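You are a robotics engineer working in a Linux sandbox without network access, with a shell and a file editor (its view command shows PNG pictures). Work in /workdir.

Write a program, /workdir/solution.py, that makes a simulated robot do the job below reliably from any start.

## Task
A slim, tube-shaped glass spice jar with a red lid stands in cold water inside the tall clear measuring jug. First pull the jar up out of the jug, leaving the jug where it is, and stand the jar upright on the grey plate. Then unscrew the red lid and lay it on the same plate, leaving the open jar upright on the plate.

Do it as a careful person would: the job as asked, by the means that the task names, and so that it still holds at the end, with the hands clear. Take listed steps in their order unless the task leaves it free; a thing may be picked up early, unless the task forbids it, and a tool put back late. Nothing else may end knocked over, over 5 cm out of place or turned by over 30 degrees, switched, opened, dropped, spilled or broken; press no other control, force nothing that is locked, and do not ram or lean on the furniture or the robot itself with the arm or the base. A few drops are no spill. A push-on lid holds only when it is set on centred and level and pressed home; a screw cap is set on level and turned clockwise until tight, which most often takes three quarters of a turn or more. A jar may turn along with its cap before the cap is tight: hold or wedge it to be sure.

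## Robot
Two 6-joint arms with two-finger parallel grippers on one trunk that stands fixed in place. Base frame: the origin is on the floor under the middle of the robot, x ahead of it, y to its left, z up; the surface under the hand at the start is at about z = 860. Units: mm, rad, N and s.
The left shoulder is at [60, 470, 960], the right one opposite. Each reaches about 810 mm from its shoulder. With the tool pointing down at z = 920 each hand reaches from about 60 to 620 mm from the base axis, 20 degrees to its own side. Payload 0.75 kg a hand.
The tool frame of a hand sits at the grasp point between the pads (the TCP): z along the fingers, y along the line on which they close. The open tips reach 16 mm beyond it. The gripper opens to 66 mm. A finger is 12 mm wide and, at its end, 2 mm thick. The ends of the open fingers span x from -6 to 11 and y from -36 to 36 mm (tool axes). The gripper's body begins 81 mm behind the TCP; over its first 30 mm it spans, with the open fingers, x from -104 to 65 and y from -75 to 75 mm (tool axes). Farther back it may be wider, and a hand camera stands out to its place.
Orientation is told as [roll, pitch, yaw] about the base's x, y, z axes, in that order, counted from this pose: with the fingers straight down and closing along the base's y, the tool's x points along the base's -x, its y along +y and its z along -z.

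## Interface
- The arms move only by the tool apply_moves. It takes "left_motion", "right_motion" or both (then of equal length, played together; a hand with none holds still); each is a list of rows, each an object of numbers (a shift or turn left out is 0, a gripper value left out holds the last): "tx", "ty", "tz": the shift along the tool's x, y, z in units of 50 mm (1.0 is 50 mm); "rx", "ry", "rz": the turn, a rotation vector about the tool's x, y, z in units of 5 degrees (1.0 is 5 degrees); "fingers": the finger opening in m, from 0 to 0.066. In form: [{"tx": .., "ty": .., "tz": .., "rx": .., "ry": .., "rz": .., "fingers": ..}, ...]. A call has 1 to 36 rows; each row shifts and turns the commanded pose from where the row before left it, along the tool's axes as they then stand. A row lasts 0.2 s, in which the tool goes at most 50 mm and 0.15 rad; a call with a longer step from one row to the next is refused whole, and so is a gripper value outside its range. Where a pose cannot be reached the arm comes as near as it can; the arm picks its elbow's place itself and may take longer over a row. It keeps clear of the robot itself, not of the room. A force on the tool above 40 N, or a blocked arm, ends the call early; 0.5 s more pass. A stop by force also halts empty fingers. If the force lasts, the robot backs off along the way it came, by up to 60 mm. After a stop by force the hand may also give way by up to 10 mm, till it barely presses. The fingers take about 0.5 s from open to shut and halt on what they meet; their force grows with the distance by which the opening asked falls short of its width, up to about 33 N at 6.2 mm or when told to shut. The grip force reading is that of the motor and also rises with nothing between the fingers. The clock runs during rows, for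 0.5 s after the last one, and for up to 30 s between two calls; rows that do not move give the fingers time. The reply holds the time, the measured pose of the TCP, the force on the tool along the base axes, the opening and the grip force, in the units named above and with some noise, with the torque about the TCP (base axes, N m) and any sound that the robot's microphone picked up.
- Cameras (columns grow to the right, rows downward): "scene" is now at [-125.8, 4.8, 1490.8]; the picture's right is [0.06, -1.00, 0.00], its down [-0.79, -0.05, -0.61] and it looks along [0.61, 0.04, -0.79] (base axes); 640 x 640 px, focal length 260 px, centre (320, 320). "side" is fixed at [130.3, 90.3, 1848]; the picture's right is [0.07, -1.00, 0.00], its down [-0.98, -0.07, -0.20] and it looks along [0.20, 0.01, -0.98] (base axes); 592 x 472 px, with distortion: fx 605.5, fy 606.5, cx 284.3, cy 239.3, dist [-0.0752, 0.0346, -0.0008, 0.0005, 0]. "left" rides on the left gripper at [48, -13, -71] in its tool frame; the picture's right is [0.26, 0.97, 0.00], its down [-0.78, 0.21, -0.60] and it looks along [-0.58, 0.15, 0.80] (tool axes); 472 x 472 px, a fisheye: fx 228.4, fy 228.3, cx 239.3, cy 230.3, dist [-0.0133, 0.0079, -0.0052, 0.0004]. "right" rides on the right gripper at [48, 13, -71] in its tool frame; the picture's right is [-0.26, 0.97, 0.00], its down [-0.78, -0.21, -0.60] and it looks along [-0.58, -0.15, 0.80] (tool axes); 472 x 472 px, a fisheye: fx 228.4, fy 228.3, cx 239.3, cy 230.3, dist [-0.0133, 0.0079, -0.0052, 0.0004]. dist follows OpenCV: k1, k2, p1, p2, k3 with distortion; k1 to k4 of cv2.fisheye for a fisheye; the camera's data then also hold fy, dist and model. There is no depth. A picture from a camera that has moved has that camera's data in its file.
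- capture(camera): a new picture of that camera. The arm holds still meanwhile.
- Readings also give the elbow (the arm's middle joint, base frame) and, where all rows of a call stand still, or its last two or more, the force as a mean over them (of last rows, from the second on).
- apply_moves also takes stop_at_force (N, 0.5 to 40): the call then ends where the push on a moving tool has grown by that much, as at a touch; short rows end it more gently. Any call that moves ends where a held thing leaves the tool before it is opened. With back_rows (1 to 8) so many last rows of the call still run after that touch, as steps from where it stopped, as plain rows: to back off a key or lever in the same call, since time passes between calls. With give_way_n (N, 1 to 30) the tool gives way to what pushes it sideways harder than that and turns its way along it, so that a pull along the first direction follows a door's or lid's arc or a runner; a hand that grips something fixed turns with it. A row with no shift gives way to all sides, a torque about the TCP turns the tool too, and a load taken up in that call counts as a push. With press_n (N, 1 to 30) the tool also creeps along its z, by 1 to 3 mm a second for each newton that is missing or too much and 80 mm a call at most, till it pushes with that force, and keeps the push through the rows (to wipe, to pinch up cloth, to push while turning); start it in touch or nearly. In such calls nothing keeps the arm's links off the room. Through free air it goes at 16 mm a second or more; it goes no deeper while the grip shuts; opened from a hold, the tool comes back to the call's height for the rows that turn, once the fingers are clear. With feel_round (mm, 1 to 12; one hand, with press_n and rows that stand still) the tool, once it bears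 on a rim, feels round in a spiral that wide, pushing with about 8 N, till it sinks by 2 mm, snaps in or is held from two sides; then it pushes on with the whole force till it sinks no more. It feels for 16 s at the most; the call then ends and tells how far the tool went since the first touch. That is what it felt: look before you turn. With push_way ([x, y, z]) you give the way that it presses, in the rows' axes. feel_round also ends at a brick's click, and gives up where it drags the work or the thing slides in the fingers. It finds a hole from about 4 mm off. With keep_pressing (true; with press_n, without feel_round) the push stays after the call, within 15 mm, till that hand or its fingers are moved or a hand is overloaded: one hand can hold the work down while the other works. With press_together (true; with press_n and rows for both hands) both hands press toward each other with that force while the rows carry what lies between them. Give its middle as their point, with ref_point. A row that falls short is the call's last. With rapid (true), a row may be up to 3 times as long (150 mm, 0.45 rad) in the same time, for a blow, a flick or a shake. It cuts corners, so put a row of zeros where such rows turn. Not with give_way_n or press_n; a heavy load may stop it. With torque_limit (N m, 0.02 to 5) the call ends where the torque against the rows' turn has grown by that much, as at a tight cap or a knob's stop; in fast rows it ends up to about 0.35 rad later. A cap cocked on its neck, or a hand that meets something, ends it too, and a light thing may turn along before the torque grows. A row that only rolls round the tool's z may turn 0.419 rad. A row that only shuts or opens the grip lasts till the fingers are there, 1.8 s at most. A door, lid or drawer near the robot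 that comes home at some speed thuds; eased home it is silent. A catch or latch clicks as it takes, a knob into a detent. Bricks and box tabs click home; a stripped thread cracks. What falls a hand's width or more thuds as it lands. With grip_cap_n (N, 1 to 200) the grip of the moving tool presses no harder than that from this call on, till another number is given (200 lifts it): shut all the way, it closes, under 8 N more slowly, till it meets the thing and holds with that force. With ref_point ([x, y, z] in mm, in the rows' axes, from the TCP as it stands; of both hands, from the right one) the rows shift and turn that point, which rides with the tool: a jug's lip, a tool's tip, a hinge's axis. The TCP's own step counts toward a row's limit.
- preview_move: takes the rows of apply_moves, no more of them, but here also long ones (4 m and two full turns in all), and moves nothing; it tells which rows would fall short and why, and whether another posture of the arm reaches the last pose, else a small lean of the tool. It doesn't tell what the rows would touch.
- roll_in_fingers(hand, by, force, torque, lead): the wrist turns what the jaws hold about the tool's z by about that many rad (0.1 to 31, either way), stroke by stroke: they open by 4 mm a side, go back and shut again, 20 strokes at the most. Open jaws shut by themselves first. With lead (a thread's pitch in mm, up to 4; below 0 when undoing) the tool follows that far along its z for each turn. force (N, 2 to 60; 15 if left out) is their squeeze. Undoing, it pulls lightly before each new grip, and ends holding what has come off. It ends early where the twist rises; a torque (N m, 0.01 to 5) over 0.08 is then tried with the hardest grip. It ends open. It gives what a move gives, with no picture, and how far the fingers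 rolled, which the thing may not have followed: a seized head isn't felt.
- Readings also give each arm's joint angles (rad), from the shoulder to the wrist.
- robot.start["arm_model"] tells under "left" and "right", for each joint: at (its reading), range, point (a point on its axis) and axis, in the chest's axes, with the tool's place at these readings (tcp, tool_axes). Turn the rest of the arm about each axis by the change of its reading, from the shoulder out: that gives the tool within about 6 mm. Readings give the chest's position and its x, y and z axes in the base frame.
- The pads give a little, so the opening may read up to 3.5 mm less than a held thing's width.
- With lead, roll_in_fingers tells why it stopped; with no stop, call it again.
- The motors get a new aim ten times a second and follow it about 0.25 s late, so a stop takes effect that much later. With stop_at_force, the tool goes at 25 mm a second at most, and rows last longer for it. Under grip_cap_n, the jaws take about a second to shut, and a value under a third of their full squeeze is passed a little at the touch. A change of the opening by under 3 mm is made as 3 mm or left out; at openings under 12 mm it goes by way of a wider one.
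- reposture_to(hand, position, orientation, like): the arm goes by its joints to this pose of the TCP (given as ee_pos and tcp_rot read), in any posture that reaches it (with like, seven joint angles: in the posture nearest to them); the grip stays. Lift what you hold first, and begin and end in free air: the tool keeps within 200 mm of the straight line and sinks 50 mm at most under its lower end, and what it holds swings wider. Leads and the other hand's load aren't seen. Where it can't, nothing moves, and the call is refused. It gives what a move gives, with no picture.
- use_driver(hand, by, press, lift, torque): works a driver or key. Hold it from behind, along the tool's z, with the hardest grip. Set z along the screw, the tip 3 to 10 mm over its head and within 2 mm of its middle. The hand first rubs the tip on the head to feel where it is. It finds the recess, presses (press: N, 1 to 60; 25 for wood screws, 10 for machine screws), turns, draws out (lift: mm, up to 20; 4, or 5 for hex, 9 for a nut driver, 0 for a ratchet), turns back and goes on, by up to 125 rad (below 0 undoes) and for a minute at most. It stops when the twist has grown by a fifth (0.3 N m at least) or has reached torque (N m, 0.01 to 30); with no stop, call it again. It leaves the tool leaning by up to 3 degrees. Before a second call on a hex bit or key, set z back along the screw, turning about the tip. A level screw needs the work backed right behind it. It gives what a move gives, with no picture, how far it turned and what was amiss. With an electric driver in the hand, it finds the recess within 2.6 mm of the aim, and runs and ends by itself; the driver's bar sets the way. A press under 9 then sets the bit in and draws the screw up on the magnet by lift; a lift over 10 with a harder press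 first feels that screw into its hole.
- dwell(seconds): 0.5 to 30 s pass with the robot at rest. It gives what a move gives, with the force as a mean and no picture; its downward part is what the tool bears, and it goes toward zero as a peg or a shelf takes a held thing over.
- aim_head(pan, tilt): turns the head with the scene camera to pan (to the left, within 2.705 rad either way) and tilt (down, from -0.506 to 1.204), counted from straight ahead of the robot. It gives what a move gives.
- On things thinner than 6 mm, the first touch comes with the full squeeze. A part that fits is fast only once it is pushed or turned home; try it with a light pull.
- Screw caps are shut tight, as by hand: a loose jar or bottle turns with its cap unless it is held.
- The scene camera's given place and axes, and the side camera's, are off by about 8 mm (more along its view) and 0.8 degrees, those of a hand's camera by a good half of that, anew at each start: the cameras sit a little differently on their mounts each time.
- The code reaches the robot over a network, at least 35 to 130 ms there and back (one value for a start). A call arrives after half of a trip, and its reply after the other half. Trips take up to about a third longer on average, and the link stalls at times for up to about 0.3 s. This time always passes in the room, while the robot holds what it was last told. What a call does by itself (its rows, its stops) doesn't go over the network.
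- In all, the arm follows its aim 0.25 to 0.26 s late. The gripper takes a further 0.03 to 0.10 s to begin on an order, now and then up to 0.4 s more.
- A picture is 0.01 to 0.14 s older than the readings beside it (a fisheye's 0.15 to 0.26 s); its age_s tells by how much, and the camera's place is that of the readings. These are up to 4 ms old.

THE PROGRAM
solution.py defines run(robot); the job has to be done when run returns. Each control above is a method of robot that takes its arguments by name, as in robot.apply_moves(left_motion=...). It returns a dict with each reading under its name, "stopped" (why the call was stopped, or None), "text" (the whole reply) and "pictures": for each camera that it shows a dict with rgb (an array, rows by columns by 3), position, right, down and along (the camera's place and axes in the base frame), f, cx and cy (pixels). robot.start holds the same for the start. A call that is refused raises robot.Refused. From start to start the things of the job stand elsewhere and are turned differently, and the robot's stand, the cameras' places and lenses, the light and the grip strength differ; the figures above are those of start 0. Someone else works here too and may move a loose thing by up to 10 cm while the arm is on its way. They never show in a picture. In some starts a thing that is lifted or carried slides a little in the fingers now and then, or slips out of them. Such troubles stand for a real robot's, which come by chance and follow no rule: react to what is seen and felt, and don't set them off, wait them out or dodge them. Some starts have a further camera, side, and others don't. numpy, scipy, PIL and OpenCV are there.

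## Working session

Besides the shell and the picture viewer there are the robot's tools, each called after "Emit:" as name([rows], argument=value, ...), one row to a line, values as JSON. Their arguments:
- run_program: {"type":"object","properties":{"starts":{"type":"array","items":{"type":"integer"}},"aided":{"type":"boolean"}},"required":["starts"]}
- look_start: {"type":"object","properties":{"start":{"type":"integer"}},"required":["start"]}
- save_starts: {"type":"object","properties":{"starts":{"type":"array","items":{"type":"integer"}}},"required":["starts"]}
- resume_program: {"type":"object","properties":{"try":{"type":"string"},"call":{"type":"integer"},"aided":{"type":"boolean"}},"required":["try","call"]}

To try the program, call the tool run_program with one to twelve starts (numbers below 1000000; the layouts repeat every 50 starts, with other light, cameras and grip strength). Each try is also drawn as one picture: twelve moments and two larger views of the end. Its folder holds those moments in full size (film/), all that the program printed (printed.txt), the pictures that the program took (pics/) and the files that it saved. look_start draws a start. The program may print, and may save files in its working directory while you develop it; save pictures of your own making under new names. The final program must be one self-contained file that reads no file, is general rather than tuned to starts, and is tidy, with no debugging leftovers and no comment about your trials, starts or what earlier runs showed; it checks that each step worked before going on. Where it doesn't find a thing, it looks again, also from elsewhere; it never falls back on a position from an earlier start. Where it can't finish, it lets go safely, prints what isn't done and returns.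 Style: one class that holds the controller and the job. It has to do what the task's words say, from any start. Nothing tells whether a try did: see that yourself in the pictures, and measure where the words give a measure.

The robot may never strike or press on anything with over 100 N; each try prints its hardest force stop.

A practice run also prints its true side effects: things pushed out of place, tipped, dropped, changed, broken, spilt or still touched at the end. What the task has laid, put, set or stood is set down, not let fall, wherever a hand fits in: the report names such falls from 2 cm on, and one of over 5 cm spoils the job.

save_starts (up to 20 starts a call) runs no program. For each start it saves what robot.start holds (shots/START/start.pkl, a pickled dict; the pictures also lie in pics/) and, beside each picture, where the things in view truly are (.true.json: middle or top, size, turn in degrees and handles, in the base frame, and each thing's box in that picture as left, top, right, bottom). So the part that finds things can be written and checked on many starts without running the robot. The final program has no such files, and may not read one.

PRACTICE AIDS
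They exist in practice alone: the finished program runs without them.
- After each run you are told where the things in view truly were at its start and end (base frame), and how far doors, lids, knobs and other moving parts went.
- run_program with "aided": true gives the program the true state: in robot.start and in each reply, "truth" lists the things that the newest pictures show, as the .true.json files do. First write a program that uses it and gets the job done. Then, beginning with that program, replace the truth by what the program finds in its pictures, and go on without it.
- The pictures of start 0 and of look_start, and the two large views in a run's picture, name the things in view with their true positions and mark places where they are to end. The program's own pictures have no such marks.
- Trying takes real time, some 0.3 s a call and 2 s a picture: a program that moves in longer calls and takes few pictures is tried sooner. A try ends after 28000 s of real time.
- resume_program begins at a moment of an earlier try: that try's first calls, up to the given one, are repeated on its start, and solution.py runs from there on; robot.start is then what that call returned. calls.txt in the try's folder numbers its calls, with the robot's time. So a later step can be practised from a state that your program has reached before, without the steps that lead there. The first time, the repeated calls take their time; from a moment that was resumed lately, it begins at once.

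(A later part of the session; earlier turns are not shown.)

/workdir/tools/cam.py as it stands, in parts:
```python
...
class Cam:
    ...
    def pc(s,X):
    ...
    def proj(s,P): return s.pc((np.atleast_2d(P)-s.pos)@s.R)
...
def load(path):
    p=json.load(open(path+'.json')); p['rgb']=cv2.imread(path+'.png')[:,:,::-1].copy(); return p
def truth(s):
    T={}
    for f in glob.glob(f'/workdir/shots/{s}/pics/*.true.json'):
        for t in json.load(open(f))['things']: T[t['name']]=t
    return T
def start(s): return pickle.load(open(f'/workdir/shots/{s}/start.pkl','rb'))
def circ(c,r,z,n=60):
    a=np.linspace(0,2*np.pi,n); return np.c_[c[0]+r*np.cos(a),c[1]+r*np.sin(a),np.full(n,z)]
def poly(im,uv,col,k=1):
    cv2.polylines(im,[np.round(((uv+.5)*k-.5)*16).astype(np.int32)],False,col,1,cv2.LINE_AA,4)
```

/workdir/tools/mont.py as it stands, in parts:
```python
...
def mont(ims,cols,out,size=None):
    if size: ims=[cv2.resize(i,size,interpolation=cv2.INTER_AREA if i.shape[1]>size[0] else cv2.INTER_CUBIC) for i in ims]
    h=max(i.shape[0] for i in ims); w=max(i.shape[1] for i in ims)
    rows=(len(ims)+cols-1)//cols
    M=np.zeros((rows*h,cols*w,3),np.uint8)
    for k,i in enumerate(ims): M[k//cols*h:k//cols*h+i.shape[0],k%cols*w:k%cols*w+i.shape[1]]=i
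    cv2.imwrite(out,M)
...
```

View /workdir/out/m.png

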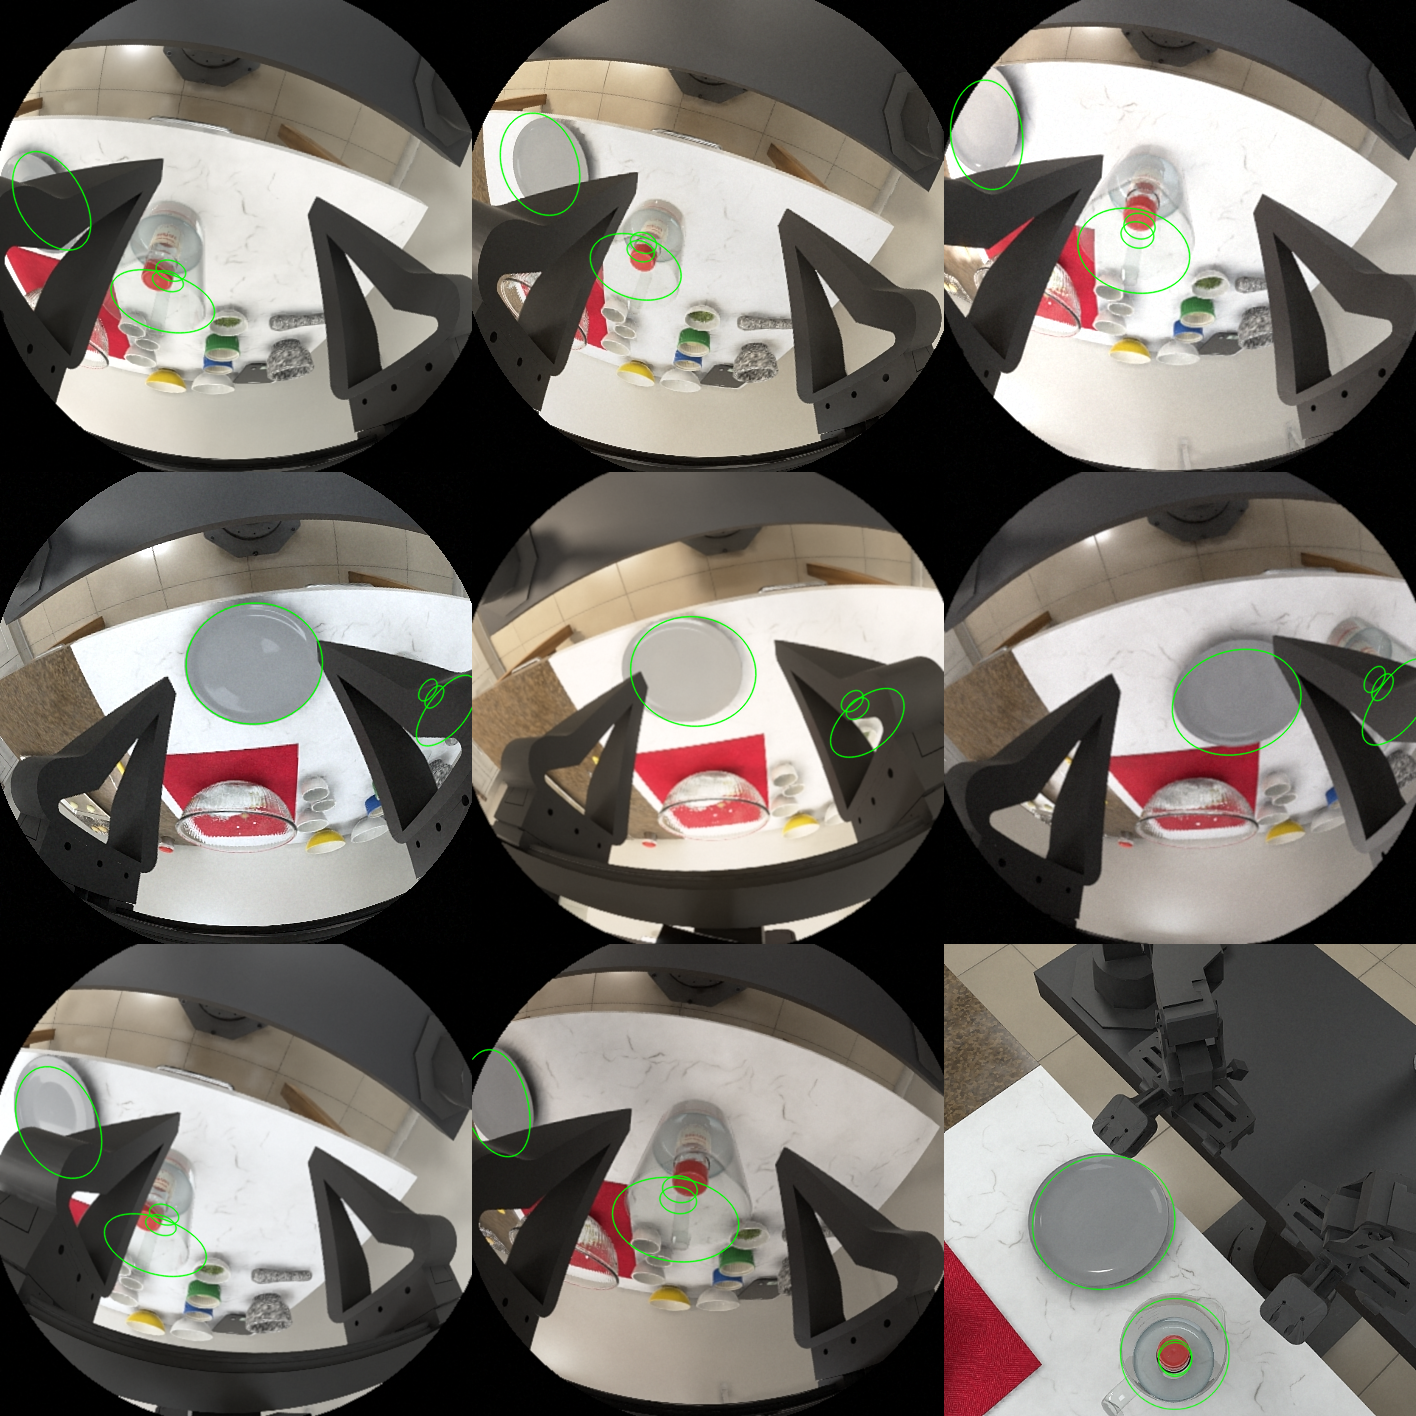

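```bash
cd /workdir; cat > tools/manh.py <<'E'
from cam import *
from scipy.spatial.transform import Rotation as Rot
from scipy.optimize import least_squares
def segments(cam,mask=None,dbg=False):
    n=900;f=230.
    g=(np.stack(np.meshgrid(np.arange(n),np.arange(n)),-1).reshape(-1,2)-n/2)/f
    m=cam.pc(np.c_[g,np.ones(n*n)]).reshape(n,n,2).astype(np.float32)
    gray=cv2.cvtColor(cam.rgb,cv2.COLOR_RGB2GRAY)
    gray=(255*(gray/255.)**0.7).astype(np.uint8)
    im=cv2.remap(gray,m[...,0],m[...,1],cv2.INTER_CUBIC,borderMode=cv2.BORDER_REPLICATE)
    L=cv2.createLineSegmentDetector(cv2.LSD_REFINE_STD,0.7,0.6,1.2).detect(im)[0].reshape(-1,2,2)
    v=np.concatenate([(L-n/2)/f,np.ones((len(L),2,1))],2); v/=np.linalg.norm(v,axis=2,keepdims=True)
    N=np.cross(v[:,0],v[:,1]); ln=np.linalg.norm(N,axis=1); N/=ln[:,None]
    keep=ln>0.07
    if mask is not None:
        for a in (0.1,0.5,0.9):
            uv=np.round(cam.pc(v[:,0]*a+v[:,1]*(1-a))).astype(int).clip(0,471)
            keep&=~mask[uv[:,1],uv[:,0]]
    return v[keep],N[keep],ln[keep]
def fit(cam,mask=None):
    v,N,ln=segments(cam,mask)
    Nw=N@cam.R.T; mid=v.sum(1); mid/=np.linalg.norm(mid,axis=1)[:,None]; Mw=mid@cam.R.T
    sig=np.hypot(0.002/ln**1.2*0.5,0.003)
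    def err(R):
        n=Nw@R.transpose(0,2,1); m=Mw@R.transpose(0,2,1)
        return np.abs(n)/np.sqrt(np.maximum(1-m**2,0.05))
    a=np.radians(np.arange(-9,9.1,1.))
    W=np.stack(np.meshgrid(a,a,a),-1).reshape(-1,3)
    e=err(Rot.from_rotvec(W).as_matrix()).min(2)
    sc=(np.exp(-.5*(e/np.hypot(sig,0.012))**2)*ln**.7).sum(1)
    w=W[sc.argmax()]
    for k in (0.012,0.005,0):
        e=err(Rot.from_rotvec(w[None]).as_matrix())[0]; ax=e.argmin(1); s=np.hypot(sig,k); ok=e.min(1)<3*s
        def res(w):
            R=Rot.from_rotvec(w).as_matrix(); i=np.where(ok)[0]
            return (Nw[i]@R.T)[np.arange(len(i)),ax[i]]/np.sqrt(np.maximum(1-(Mw[i]@R.T)[np.arange(len(i)),ax[i]]**2,0.05))/s[i]
        r=least_squares(res,w,loss='cauchy'); w=r.x
    cov=np.linalg.inv(r.jac.T@r.jac+np.eye(3)*50)
    return w,np.sqrt(np.diag(cov)),v,ax,ok
def darkmask(cam):
    g=cv2.GaussianBlur(cam.rgb.max(2),(0,0),1.5)
    d=(g<80); d[:140]=False
    yy,xx=np.mgrid[:472,:472]
    d|=np.hypot(xx-cam.c[0],yy-cam.c[1])>240
    return cv2.dilate(d.astype(np.uint8),np.ones((9,9),np.uint8))>0
E
python3 - <<'E'
import sys,time; sys.path.insert(0,'tools')
from manh import *; from mont import mont
print(cv2.__version__)
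ims=[]
for s in range(14):
  for c in ('left','right'):
    d=start(s);T=truth(s); cam=Cam(d['pictures'][c]); im=cam.rgb[:,:,::-1].copy()
    t=time.time();w,sd,v,ax,ok=fit(cam,darkmask(cam))
    print(s,c,np.degrees(w),np.degrees(sd),ok.sum(),d[c+'_joint angles'],round(time.time()-t,2))
    for k in range(len(v)):
        a=np.linspace(0,1,8)[:,None]
        poly(im,cam.pc(v[k,0]*a+v[k,1]*(1-a)),[(0,0,255),(255,0,0),(0,255,255)][ax[k]] if ok[k] else (255,0,255))
    R=Rot.from_rotvec(w).as_matrix(); tcp=np.array(d[c+'_ee_pos'])
    cam.R=R@cam.R; cam.pos=tcp+R@(cam.pos-tcp)
    j=T['lid']['centre']; p=T['side plate']['centre']
    for P in (circ(j,19.5,967),circ(p,100,880)): poly(im,cam.proj(P),(0,255,0))
    if s in (3,8,9): ims.append(im)
mont(ims,3,'out/m.png')
E
```

```text
4.12.0
0 left [-1.38  0.65  1.62] [0.64 0.42 0.33] 14 [0.414, 0.031, 0.0, 1.496, 0.002, 1.625, 0.412] 0.21
0 right [3.99 1.37 5.06] [0.22 0.22 0.14] 30 [0.0, -0.068, 0.0, 1.728, -0.003, 1.491, 0.002] 0.15
1 left [ 1.9  -0.88  1.09] [0.61 0.31 0.13] 38 [0.644, -0.122, 0.0, 1.436, 0.0, 1.836, 0.642] 0.13
1 right [-1.45  0.87  5.41] [0.32 0.19 0.09] 49 [1.073, 0.469, 0.0, 0.775, 0.0, 1.909, 1.072] 0.16
2 left [-0.06  0.92  1.86] [0.39 0.31 0.1 ] 35 [0.609, 0.01, 0.0, 1.52, -0.002, 1.623, 0.607] 0.13
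2 right [ 3.39  0.42 -2.53] [0.16 0.35 0.11] 26 [-0.002, -0.068, 0.0, 1.73, -0.002, 1.491, -0.002] 0.13
3 left [ 2.87  1.35 -0.53] [0.38 0.18 0.1 ] 44 [1.045, 0.208, 0.0, 1.265, 0.002, 1.681, 1.044] 0.14
3 right [-2.21  0.71  2.  ] [0.37 0.24 0.08] 44 [1.054, 0.284, 0.0, 1.154, 0.0, 1.714, 1.052] 0.16
4 left [-2.42 -2.94  1.82] [0.28 0.14 0.13] 40 [-0.768, 0.054, 0.0, 1.379, -0.002, 1.745, -0.768] 0.14
4 right [ 1.87  1.44 -1.04] [0.41 0.18 0.09] 55 [1.058, 0.311, 0.0, 1.117, 0.0, 1.726, 1.056] 0.15
5 left [-2.63 -0.72  1.45] [0.31 0.21 0.11] 53 [1.045, 0.209, 0.0, 1.264, 0.0, 1.682, 1.044] 0.14
5 right [ 0.24  0.71 -0.78] [0.19 0.18 0.1 ] 65 [1.044, 0.152, 0.0, 1.34, -0.002, 1.66, 1.042] 0.17
6 left [ 0.2  -0.51 -1.52] [0.37 0.2  0.1 ] 56 [0.871, 0.096, 0.0, 1.414, 0.0, 1.642, 0.869] 0.16
6 right [-1.05  3.56  2.63] [0.18 0.18 0.08] 63 [1.066, 0.377, 0.0, 1.014, 0.0, 1.761, 1.065] 0.18
7 left [-1.51 -1.07  0.63] [0.49 0.31 0.18] 16 [0.405, -0.012, 0.0, 1.546, -0.002, 1.618, 0.405] 0.13
7 right [ 1.16  2.79 -4.65] [0.24 0.19 0.09] 52 [1.077, 0.463, 0.0, 0.88, 0.0, 1.812, 1.075] 0.15
8 left [-3.79  3.46  2.27] [0.3  0.25 0.11] 52 [1.044, 0.229, 0.0, 1.059, 0.0, 1.866, 1.044] 0.15
8 right [ 1.49 -1.02  2.29] [0.21 0.24 0.1 ] 58 [1.047, 0.246, 0.0, 1.058, 0.0, 1.85, 1.045] 0.16
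9 left [-2.05  0.68 -0.1 ] [0.71 0.3  0.14] 31 [0.656, -0.079, 0.0, 1.468, -0.002, 1.763, 0.656] 0.13
9 right [-2.35 -3.13  2.19] [0.23 0.25 0.12] 25 [1.065, 0.375, 0.0, 1.018, 0.002, 1.761, 1.065] 0.14
10 left [ 0.58  1.27 -1.78] [0.63 0.28 0.11] 36 [0.66, -0.059, 0.0, 1.421, 0.002, 1.791, 0.658] 0.14
10 right [-0.79 -0.64  0.43] [0.22 0.21 0.11] 49 [1.07, 0.407, 0.0, 0.97, 0.002, 1.778, 1.068] 0.16
11 left [ 0.47 -0.13 -0.21] [0.38 0.41 0.11] 42 [0.878, 0.138, 0.0, 1.358, 0.0, 1.656, 0.876] 0.13
11 right [-0.38  1.94 -3.06] [0.19 0.37 0.08] 36 [0.876, 0.136, 0.0, 1.262, 0.0, 1.754, 0.874] 0.15
12 left [ 1.96  1.15 -4.66] [0.33 0.16 0.1 ] 55 [0.871, 0.094, 0.0, 1.415, 0.003, 1.642, 0.867] 0.14
12 right [ 3.47 -0.01  0.51] [0.21 0.15 0.1 ] 80 [1.066, 0.375, 0.0, 1.019, 0.0, 1.761, 1.065] 0.19
13 left [-1.94 -1.14 -2.18] [0.29 0.18 0.08] 65 [0.873, 0.101, 0.0, 1.408, 0.0, 1.646, 0.871] 0.15
13 right [-0.4   1.81 -5.15] [0.18 0.21 0.11] 54 [1.052, 0.264, 0.0, 1.187, -0.002, 1.703, 1.051] 0.2
```

View /workdir/out/m.png

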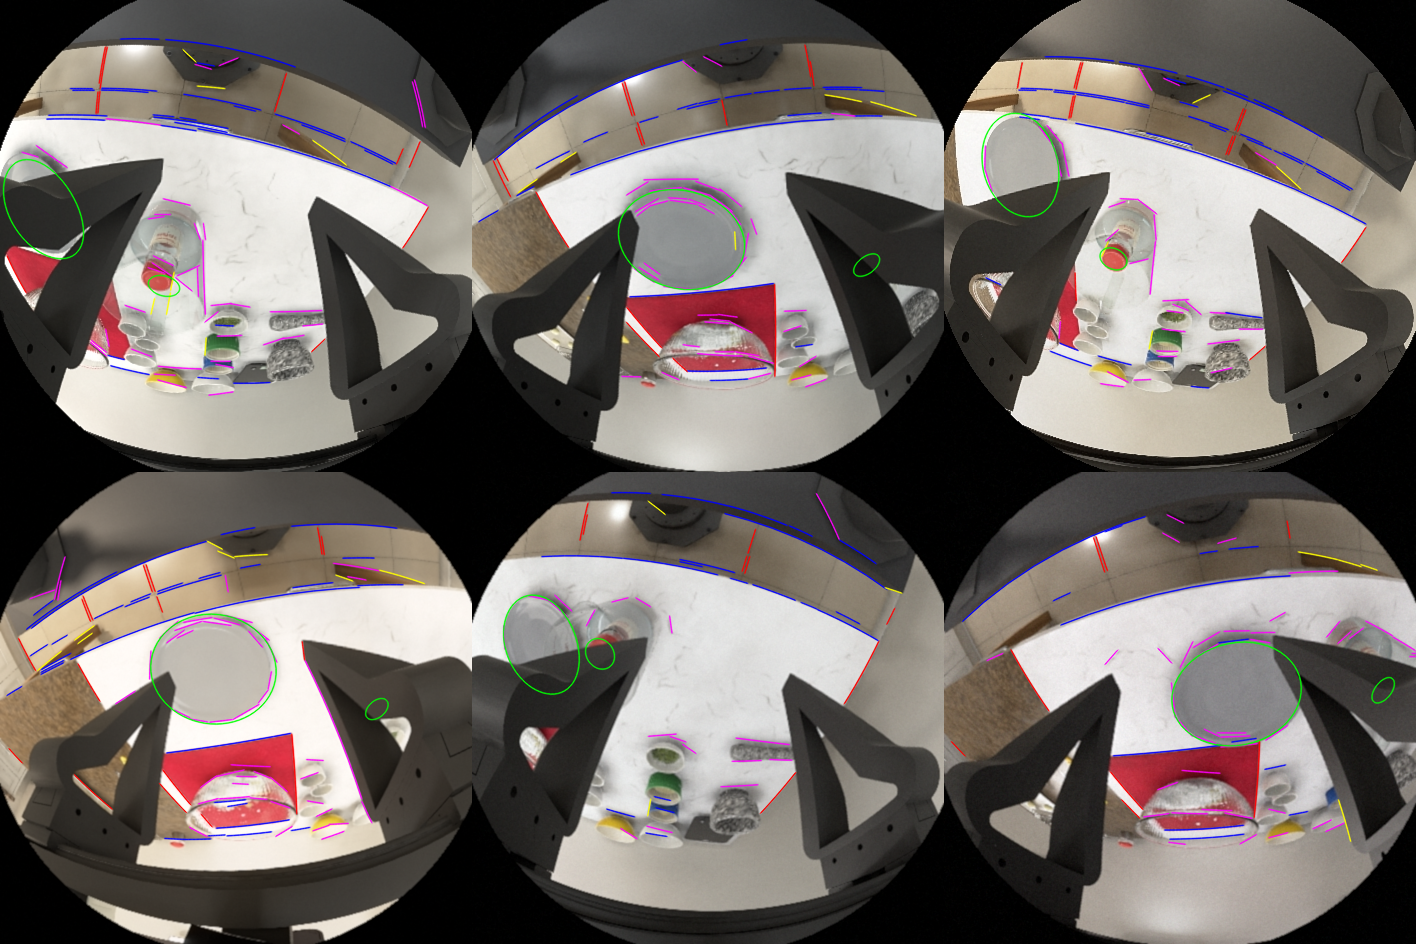

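```bash
cd /workdir; python3 - <<'E'
import sys,time; sys.path.insert(0,'tools')
from cam import *; from mont import mont
ims=[]
for n in ('034','038','040','042'):
    im=cv2.imread(f'runs/003_start0/pics/{n}_left.png')
    im=(255*(im/255.)**0.6).astype(np.uint8)
    ims.append(cv2.resize(im,None,fx=1.6,fy=1.6,interpolation=cv2.INTER_CUBIC))
mont(ims,2,'out/m.png')
E
```

```text
(no output)
```

View /workdir/out/m.png

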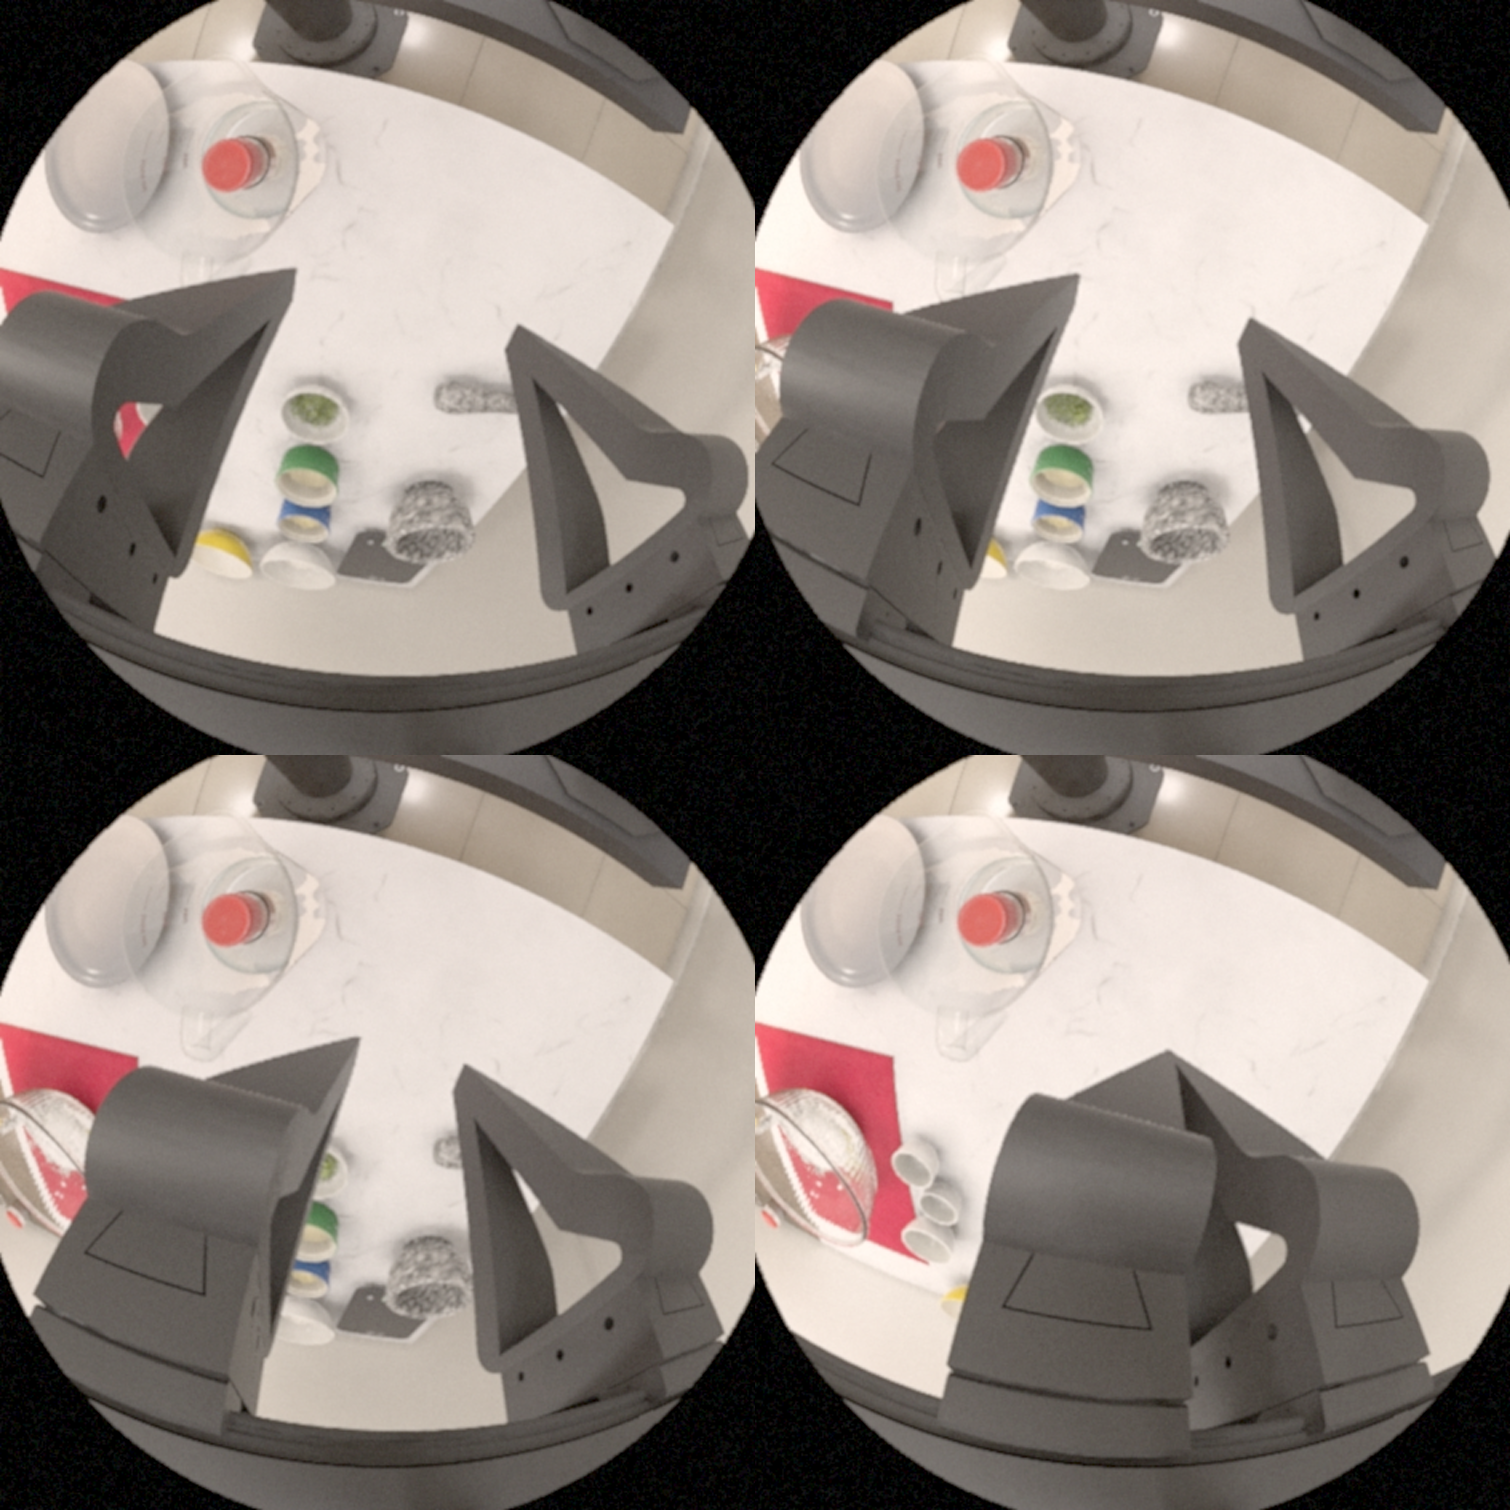

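```bash
cd /workdir; cat > tools/fing.py <<'E'
from cam import *
from scipy.spatial.transform import Rotation as Rot
from scipy.optimize import least_squares
from scipy.ndimage import map_coordinates
R0=np.diag([-1.,1,-1])
def toolR(rpy): return Rot.from_euler('xyz',rpy).as_matrix()@R0
def mount(d,c):
    cam=Cam(d['pictures'][c]); R=toolR(d[c+'_tcp_rot']); p=np.array(d[c+'_ee_pos'])
    return R.T@(cam.pos-p),R.T@cam.R
E
python3 - <<'E'
import sys,time; sys.path.insert(0,'tools')
from fing import *
np.set_printoptions(precision=4)
for c in ('left','right'):
    M=[mount(start(s),c) for s in range(40)]
    P=np.array([m[0] for m in M]); Rs=np.array([m[1] for m in M])
    print(P.mean(0),P.std(0)); print(Rs.mean(0).T, Rs.std(0).max())
    if c=='left': pm,Rm=P.mean(0),Rs.mean(0)
cam=Cam(start(0)['pictures']['left'])
# triangulate corners over openings
obs={'Ltop':[(66,-1,296,268),(50.2,-1,1078-755,274),(30,-1,360,1037-755),(0,-1,1168-755,1050-755),(30,1,464,1064-755),(50.2,1,1251-755,319),(66,1,518,324)],
'low':[(66,-1,293,298),(50.2,-1,1076-755,303),(30,1,454,1090-755),(50.2,1,1239-755,345),(66,1,506,350)],
'backbase':[(66,-1,183,572),(50.2,-1,980-755,582),(30,1,479,1355-755),(50.2,1,1271-755,598),(66,1,541,594)]}
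for k,o in obs.items():
    o=np.array(o,float)
    def res(x):
        P=np.c_[np.full(len(o),x[0]),o[:,1]*(o[:,0]/2+x[1])+x[3],np.full(len(o),x[2])]
        return (cam.pc((P-pm)@Rm)-((o[:,2:]+.5)/1.6-.5)).ravel()
    r=least_squares(res,[0,0,10,0]); print(k,r.x,np.abs(r.fun).max())
E
```

```text
[ 48.0644 -13.0489 -71.0093] [1.1823 0.9884 0.4387]
[[ 0.2562  0.9666 -0.    ]
 [-0.7758  0.2056 -0.5966]
 [-0.5767  0.1529  0.8026]] 0.0011113403984101668
[ 48.1709  12.7585 -71.2807] [0.3261 0.2129 0.2208]
[[-0.2561  0.9667  0.    ]
 [-0.7757 -0.2055 -0.5967]
 [-0.5768 -0.1528  0.8025]] 0.0009861934427993554
Ltop [ 8.7971  0.2689 20.5884  6.1154] 0.8757689809469582
low [ 0.013  -0.2564 19.7105  6.442 ] 1.1156549809241767
backbase [-24.3012   6.5237 -48.7411   5.9662] 3.4809922712368007
```

```bash
cd /workdir; cat >> tools/fing.py <<'E'
PM={'left':np.array([48.2,-12.8,-71.2]),'right':np.array([48.2,12.8,-71.2])}
def _o(M):
    u,_,vt=np.linalg.svd(np.array(M).T); return u@vt
RM={'left':_o([[0.2562,0.9666,0],[-0.7758,0.2056,-0.5966],[-0.5767,0.1529,0.8026]]),'right':_o([[-0.2562,0.9666,0],[-0.7758,-0.2056,-0.5966],[-0.5767,-0.1529,0.8026]])}
E
cat > tools/fit_fing.py <<'E'
import sys,time; sys.path.insert(0,'tools')
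from fing import *; from mont import mont
from scipy.sparse import lil_matrix
for s in range(40):
    m=mount(start(s),'left')[0]
    if np.abs(m-PM['left']).max()>.8: print('odd',s,m)
D=[]
for s in range(40):
    for c in ('left','right'):
        D.append((Cam(start(s)['pictures'][c]),c,66.,len(D)))
for n,o in (('038',50.2),('040',30.)): D.append((Cam(load(f'runs/003_start0/pics/{n}_left')),'left',o,0))
# model: A(x,y) B(x,y) at z=16 ; C(x,y) at z=-40 ; Dp(x,y) at z=-20; A2 (x,y) outer front corner
def model(m,o):
    P=[];T=[]
    A=np.array([m[0],m[1],16]);B=np.array([m[2],m[3],16]);C=np.array([m[4],m[5],-40]);Dp=np.array([m[6],m[7],-15]);A2=np.array([m[8],m[9],16]);B2=np.array([m[10],m[11],16])
    for sd in (-1,1):
        for a,b,n,lo,hi in ((B2,C,16,.08,1),(A2,Dp,12,.1,1),(A,B,5,.25,.75)):
            t=np.linspace(lo,hi,n)[:,None]; p=a+(b-a)*t; d=np.tile((b-a)/np.linalg.norm(b-a),(n,1))
            p=p*[1,sd,1]+[0,sd*o/2,0]; d=d*[1,sd,1]
            P.append(p);T.append(d)
    return np.vstack(P),np.vstack(T)
def pix(cam,c,off,m,o):
    P,T=model(m,o); R=Rot.from_rotvec(off[3:]).as_matrix()@RM[c]; p=PM[c]+off[:3]
    u=cam.pc((P-p)@R); v=cam.pc((P+T*.5-p)@R)-u; v/=np.linalg.norm(v,axis=1)[:,None]
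    n=np.c_[v[:,1],-v[:,0]]
    sg=np.r_[[1]*16,[-1]*12,[1]*5]; sg=np.r_[sg,-sg]*-1
    return u,n*sg[:,None]*-1
m=np.array([7,0,-2,0,-22,5,17,15,7,1,-2,0.])
# initial outer edge from hand-read points
cam=D[0][0]
def r0(x):
    mm=m.copy(); mm[6:8]=x; u,n=pix(cam,'left',np.array([1.5,-6,-4,0,0,0]),mm,66)
    return [(np.array([130,300])/1.6-u[27])@n[27],(np.array([680,430])/1.6-u[60])@n[60]]
m[6:8]=least_squares(r0,m[6:8]).x; print(m)
G=[cv2.GaussianBlur(np.log(d[0].rgb.astype(np.float32).mean(2)+30),(0,0),1.) for d in D]
G0=[cv2.GaussianBlur(d[0].rgb.astype(np.float32).mean(2),(0,0),.8) for d in D]
samp=lambda g,u:map_coordinates(g,[u[...,1],u[...,0]],order=1,mode='nearest')
offs=np.zeros((80,6))
def coarse(k):
    cam,c,o,_=D[k]; P,T=model(m,o); a=np.arange(-11,11.1,1); O=np.stack(np.meshgrid(a,a,a),-1).reshape(-1,3)
    u0,n=pix(cam,c,np.zeros(6),m,o)
    u=cam.pc(((P[None]-PM[c]-O[:,None])@RM[c]).reshape(-1,3)).reshape(len(O),-1,2)
    sc=np.clip(samp(G[k],u+2.5*n)-samp(G[k],u-2.5*n),-.3,.5).sum(1)
    return O[sc.argmax()]
for it in range(5):
    if it in(0,2):
        for k in range(80): offs[k]=0; offs[k,:3]=coarse(k)
    E=[]
    for k,(cam,c,o,j) in enumerate(D):
        u,n=pix(cam,c,offs[j],m,o); t=np.arange(-4,4.01,.25); q=u[:,None]+n[:,None]*t[:,None]
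        g=samp(G0[k],q+n[:,None]*.7)-samp(G0[k],q-n[:,None]*.7); b=g.argmax(1)
        E.append((q[np.arange(len(u)),b],g.max(1)>12))
    def res(x):
        mm=x[:12]; of=x[12:].reshape(80,6); out=[]
        for k,(cam,c,o,j) in enumerate(D):
            u,n=pix(cam,c,of[j],mm,o); out.append(((E[k][0]-u)*n).sum(1)*E[k][1]/.4)
        return np.r_[np.concatenate(out),(of/[6,6,6,.005,.005,.005]).ravel(),(mm[[1,3,11]])/.3,(mm[9]-2)/.5,(mm[0]-mm[8])/.5,(mm[2]-mm[10])/.5]
    S=lil_matrix((len(D)*66+480+6,492)); S[:,:12]=1
    for k,d in enumerate(D): S[k*66:k*66+66,12+6*d[3]:18+6*d[3]]=1
    for i in range(480): S[len(D)*66+i,12+i]=1
    r=least_squares(res,np.r_[m,offs.ravel()],jac_sparsity=S,loss='soft_l1',x_scale='jac',max_nfev=15)
    m=r.x[:12]; offs=r.x[12:].reshape(80,6)
    print(it,m,np.median(np.abs(r.fun[:5000]))*.4,offs.mean(0),offs[:,:3].std(0),np.degrees(offs[:,3:].std(0)),np.abs(offs[:,:3]).max(0))
np.savez('out/fing.npz',m=m,offs=offs)
ims=[]
for k in (0,1,5,6,17,29,33,80,81):
    cam,c,o,j=D[k]; im=cv2.resize(cam.rgb[100:380,80:400,::-1],None,fx=1.6,fy=1.6,interpolation=cv2.INTER_CUBIC)
    u,n=pix(cam,c,offs[j],m,o)
    for a,b in zip(u,n): poly(im,np.array([a,a+b*3])-[80,100],(0,255,0),1.6)
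    ims.append(im)
mont(ims,3,'out/m.png')
E
time python3 tools/fit_fing.py
```

```text
odd 0 [ 46.82 -12.08 -71.02]
odd 1 [ 50.46 -12.36 -68.71]
odd 3 [ 49.57 -12.46 -70.97]
odd 5 [ 48.66 -11.89 -71.18]
odd 6 [ 46.27 -12.25 -71.09]
odd 7 [ 46.6  -12.64 -71.14]
odd 8 [ 47.26 -13.62 -71.12]
odd 9 [ 48.2  -14.1  -71.16]
odd 10 [ 46.62 -12.94 -71.15]
odd 11 [ 46.56 -12.36 -71.08]
odd 12 [ 48.32 -11.4  -71.05]
odd 13 [ 47.07 -13.41 -70.82]
odd 14 [ 49.6  -12.8  -71.25]
odd 15 [ 49.39 -11.65 -70.86]
odd 16 [ 50.77 -12.77 -70.26]
odd 17 [ 46.78 -11.55 -71.1 ]
odd 18 [ 47.47 -13.69 -70.81]
odd 19 [ 49.03 -14.2  -71.16]
odd 20 [ 48.26 -14.26 -71.29]
odd 21 [ 49.57 -13.75 -71.12]
odd 22 [ 46.66 -12.76 -71.19]
odd 23 [ 48.17 -14.18 -71.21]
odd 24 [ 49.2  -12.5  -71.05]
odd 25 [ 46.79 -12.15 -71.16]
odd 26 [ 47.66 -14.3  -71.16]
odd 27 [ 48.72 -14.44 -70.99]
odd 28 [ 49.11 -14.   -71.13]
odd 29 [ 48.74 -13.84 -71.23]
odd 30 [ 48.69 -14.2  -71.42]
odd 31 [ 49.37 -13.8  -71.15]
odd 32 [ 47.61 -13.66 -71.  ]
odd 33 [ 47.93 -11.36 -71.07]
odd 34 [ 46.91 -13.85 -71.21]
odd 35 [ 48.26 -11.72 -71.09]
odd 36 [ 45.98 -13.81 -70.21]
odd 37 [ 46.9  -13.8  -71.37]
odd 38 [ 47.28 -11.3  -71.31]
odd 39 [ 48.01 -14.44 -70.98]
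[  7.     0.    -2.     0.   -22.     5.    15.23  15.3    7.     1.    -2.     0.  ]
0 [  8.1    0.21  -1.51   0.15 -21.65   5.63  14.52  15.28   8.1    2.47  -1.51   0.15] 0.10737694203371002 [-0.45  0.06 -0.35 -0.   -0.   -0.  ] [3.71 2.96 4.69] [0.25 0.22 0.25] [10.47  5.83 10.17]
1 [  8.39   0.25  -1.27   0.2  -21.35   5.64  14.78  15.33   8.4    2.39  -1.27   0.18] 0.08020091819278559 [-0.14  0.09 -0.44 -0.   -0.   -0.  ] [3.71 2.94 4.72] [0.24 0.21 0.3 ] [10.23  5.89 10.47]
2 [  8.38   0.24  -1.26   0.15 -21.28   5.58  14.76  15.41   8.4    2.46  -1.23   0.16] 0.11697934965925794 [-0.16  0.13 -0.35 -0.    0.    0.  ] [3.71 3.14 4.69] [0.2  0.15 0.21] [10.4   8.55 10.55]
3 [  8.4    0.23  -1.24   0.17 -21.37   5.65  14.77  15.43   8.41   2.41  -1.23   0.16] 0.09540160195852168 [-0.14  0.11 -0.34 -0.   -0.    0.  ] [3.72 3.1  4.69] [0.24 0.22 0.28] [10.2   8.8  10.37]
4 [  8.4    0.23  -1.23   0.17 -21.37   5.66  14.78  15.4    8.41   2.42  -1.22   0.15] 0.040200374210647274 [-0.15  0.11 -0.34 -0.   -0.    0.  ] [3.72 3.11 4.68] [0.24 0.21 0.28] [10.22  8.92 10.37]
real	0m33.025s
user	0m31.892s
sys	0m1.287s
```

View /workdir/out/m.png

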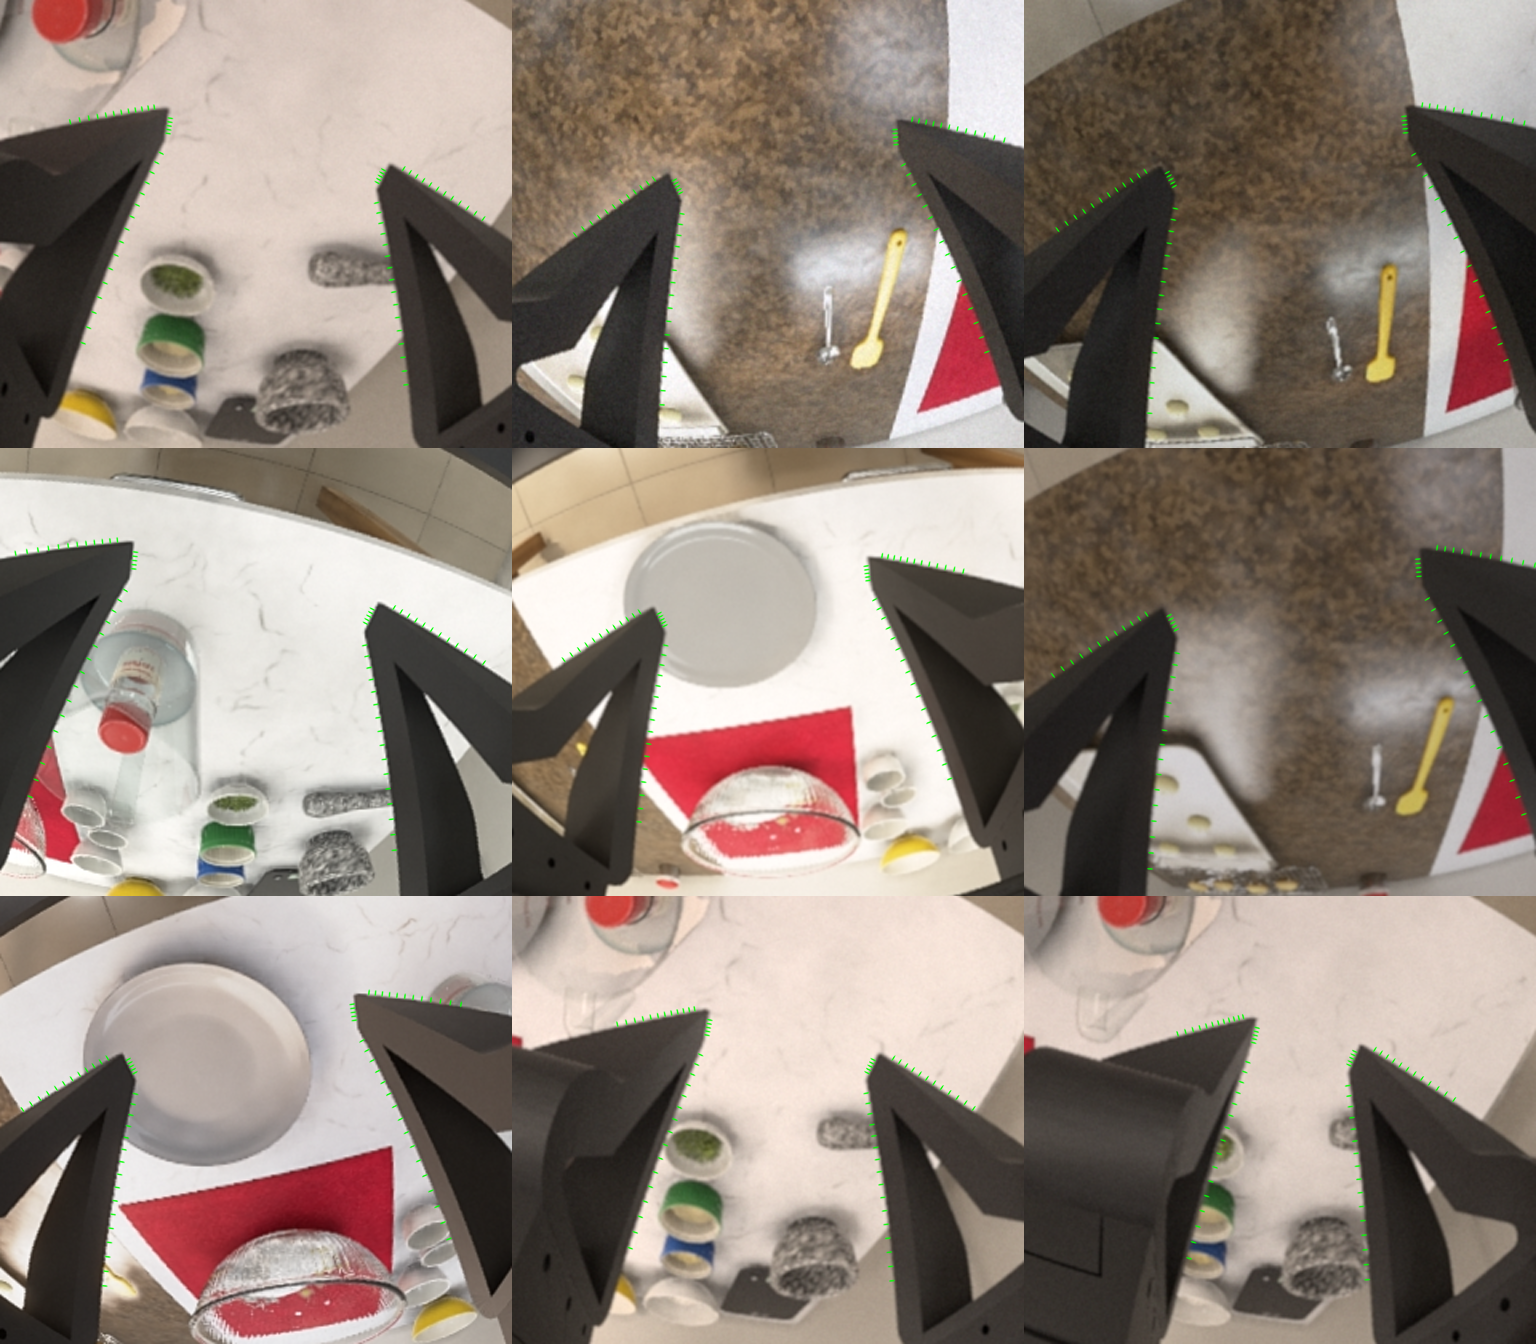

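```bash
cd /workdir; python3 - <<'E'
import sys,time; sys.path.insert(0,'tools')
from fing import *; from mont import mont
ims=[]
C=[]
for s in range(40):
    d=start(s)
    for cn in ('side','scene'):
      cam=Cam(d['pictures'][cn])
      for c in ('left','right'):
        p=np.array(d[c+'_ee_pos'])+[0,0,50]; v=p-cam.pos; D=np.linalg.norm(v)
        u=cam.proj(p)[0]; h,w=cam.rgb.shape[:2]
        if (v@cam.R[:,2])>0 and 40<u[0]<w-40 and 40<u[1]<h-40: C.append((abs(v[1])/D,s,cn,c,cam.f[0]/D))
C.sort(reverse=True)
for q,s,cn,c,sc in C[:6]:
    print(q,s,cn,c,sc)
    d=start(s); cam=Cam(d['pictures'][cn]); p=np.array(d[c+'_ee_pos']); R=toolR(d[c+'_tcp_rot'])
    # rectify onto the plane of the near finger
    sd=np.sign(cam.pos[1]-p[1])*45
    X,Z=np.meshgrid(np.arange(-140,100,.4),np.arange(-200,40,.4))
    P=np.stack([X,X*0+sd,Z],-1).reshape(-1,3)@R.T+p
    m=cam.proj(P).reshape(*X.shape,2).astype(np.float32)
    im=cv2.remap(cam.rgb[:,:,::-1],m[...,0],m[...,1],cv2.INTER_CUBIC); im=(255*(im/255.)**0.6).astype(np.uint8)
    for x in range(-140,100,20):
        for z in range(-200,40,20): cv2.circle(im,(int((x+140)/.4),int((z+200)/.4)),3 if x==z==0 else 1,(0,255,0),-1)
    ims.append(im)
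mont(ims,3,'out/m.png')
E
```

```text
0.9914928682439741 30 side right 0.5012933631610942
0.9887240648739759 28 side right 0.4819840763877244
0.9870718798569031 28 side left 1.4179644679794896
0.9828080347760528 11 side right 0.7162858269823063
0.957729088931153 30 side left 1.3355710809484413
0.9561014611720877 12 side right 0.7564607797461114
```

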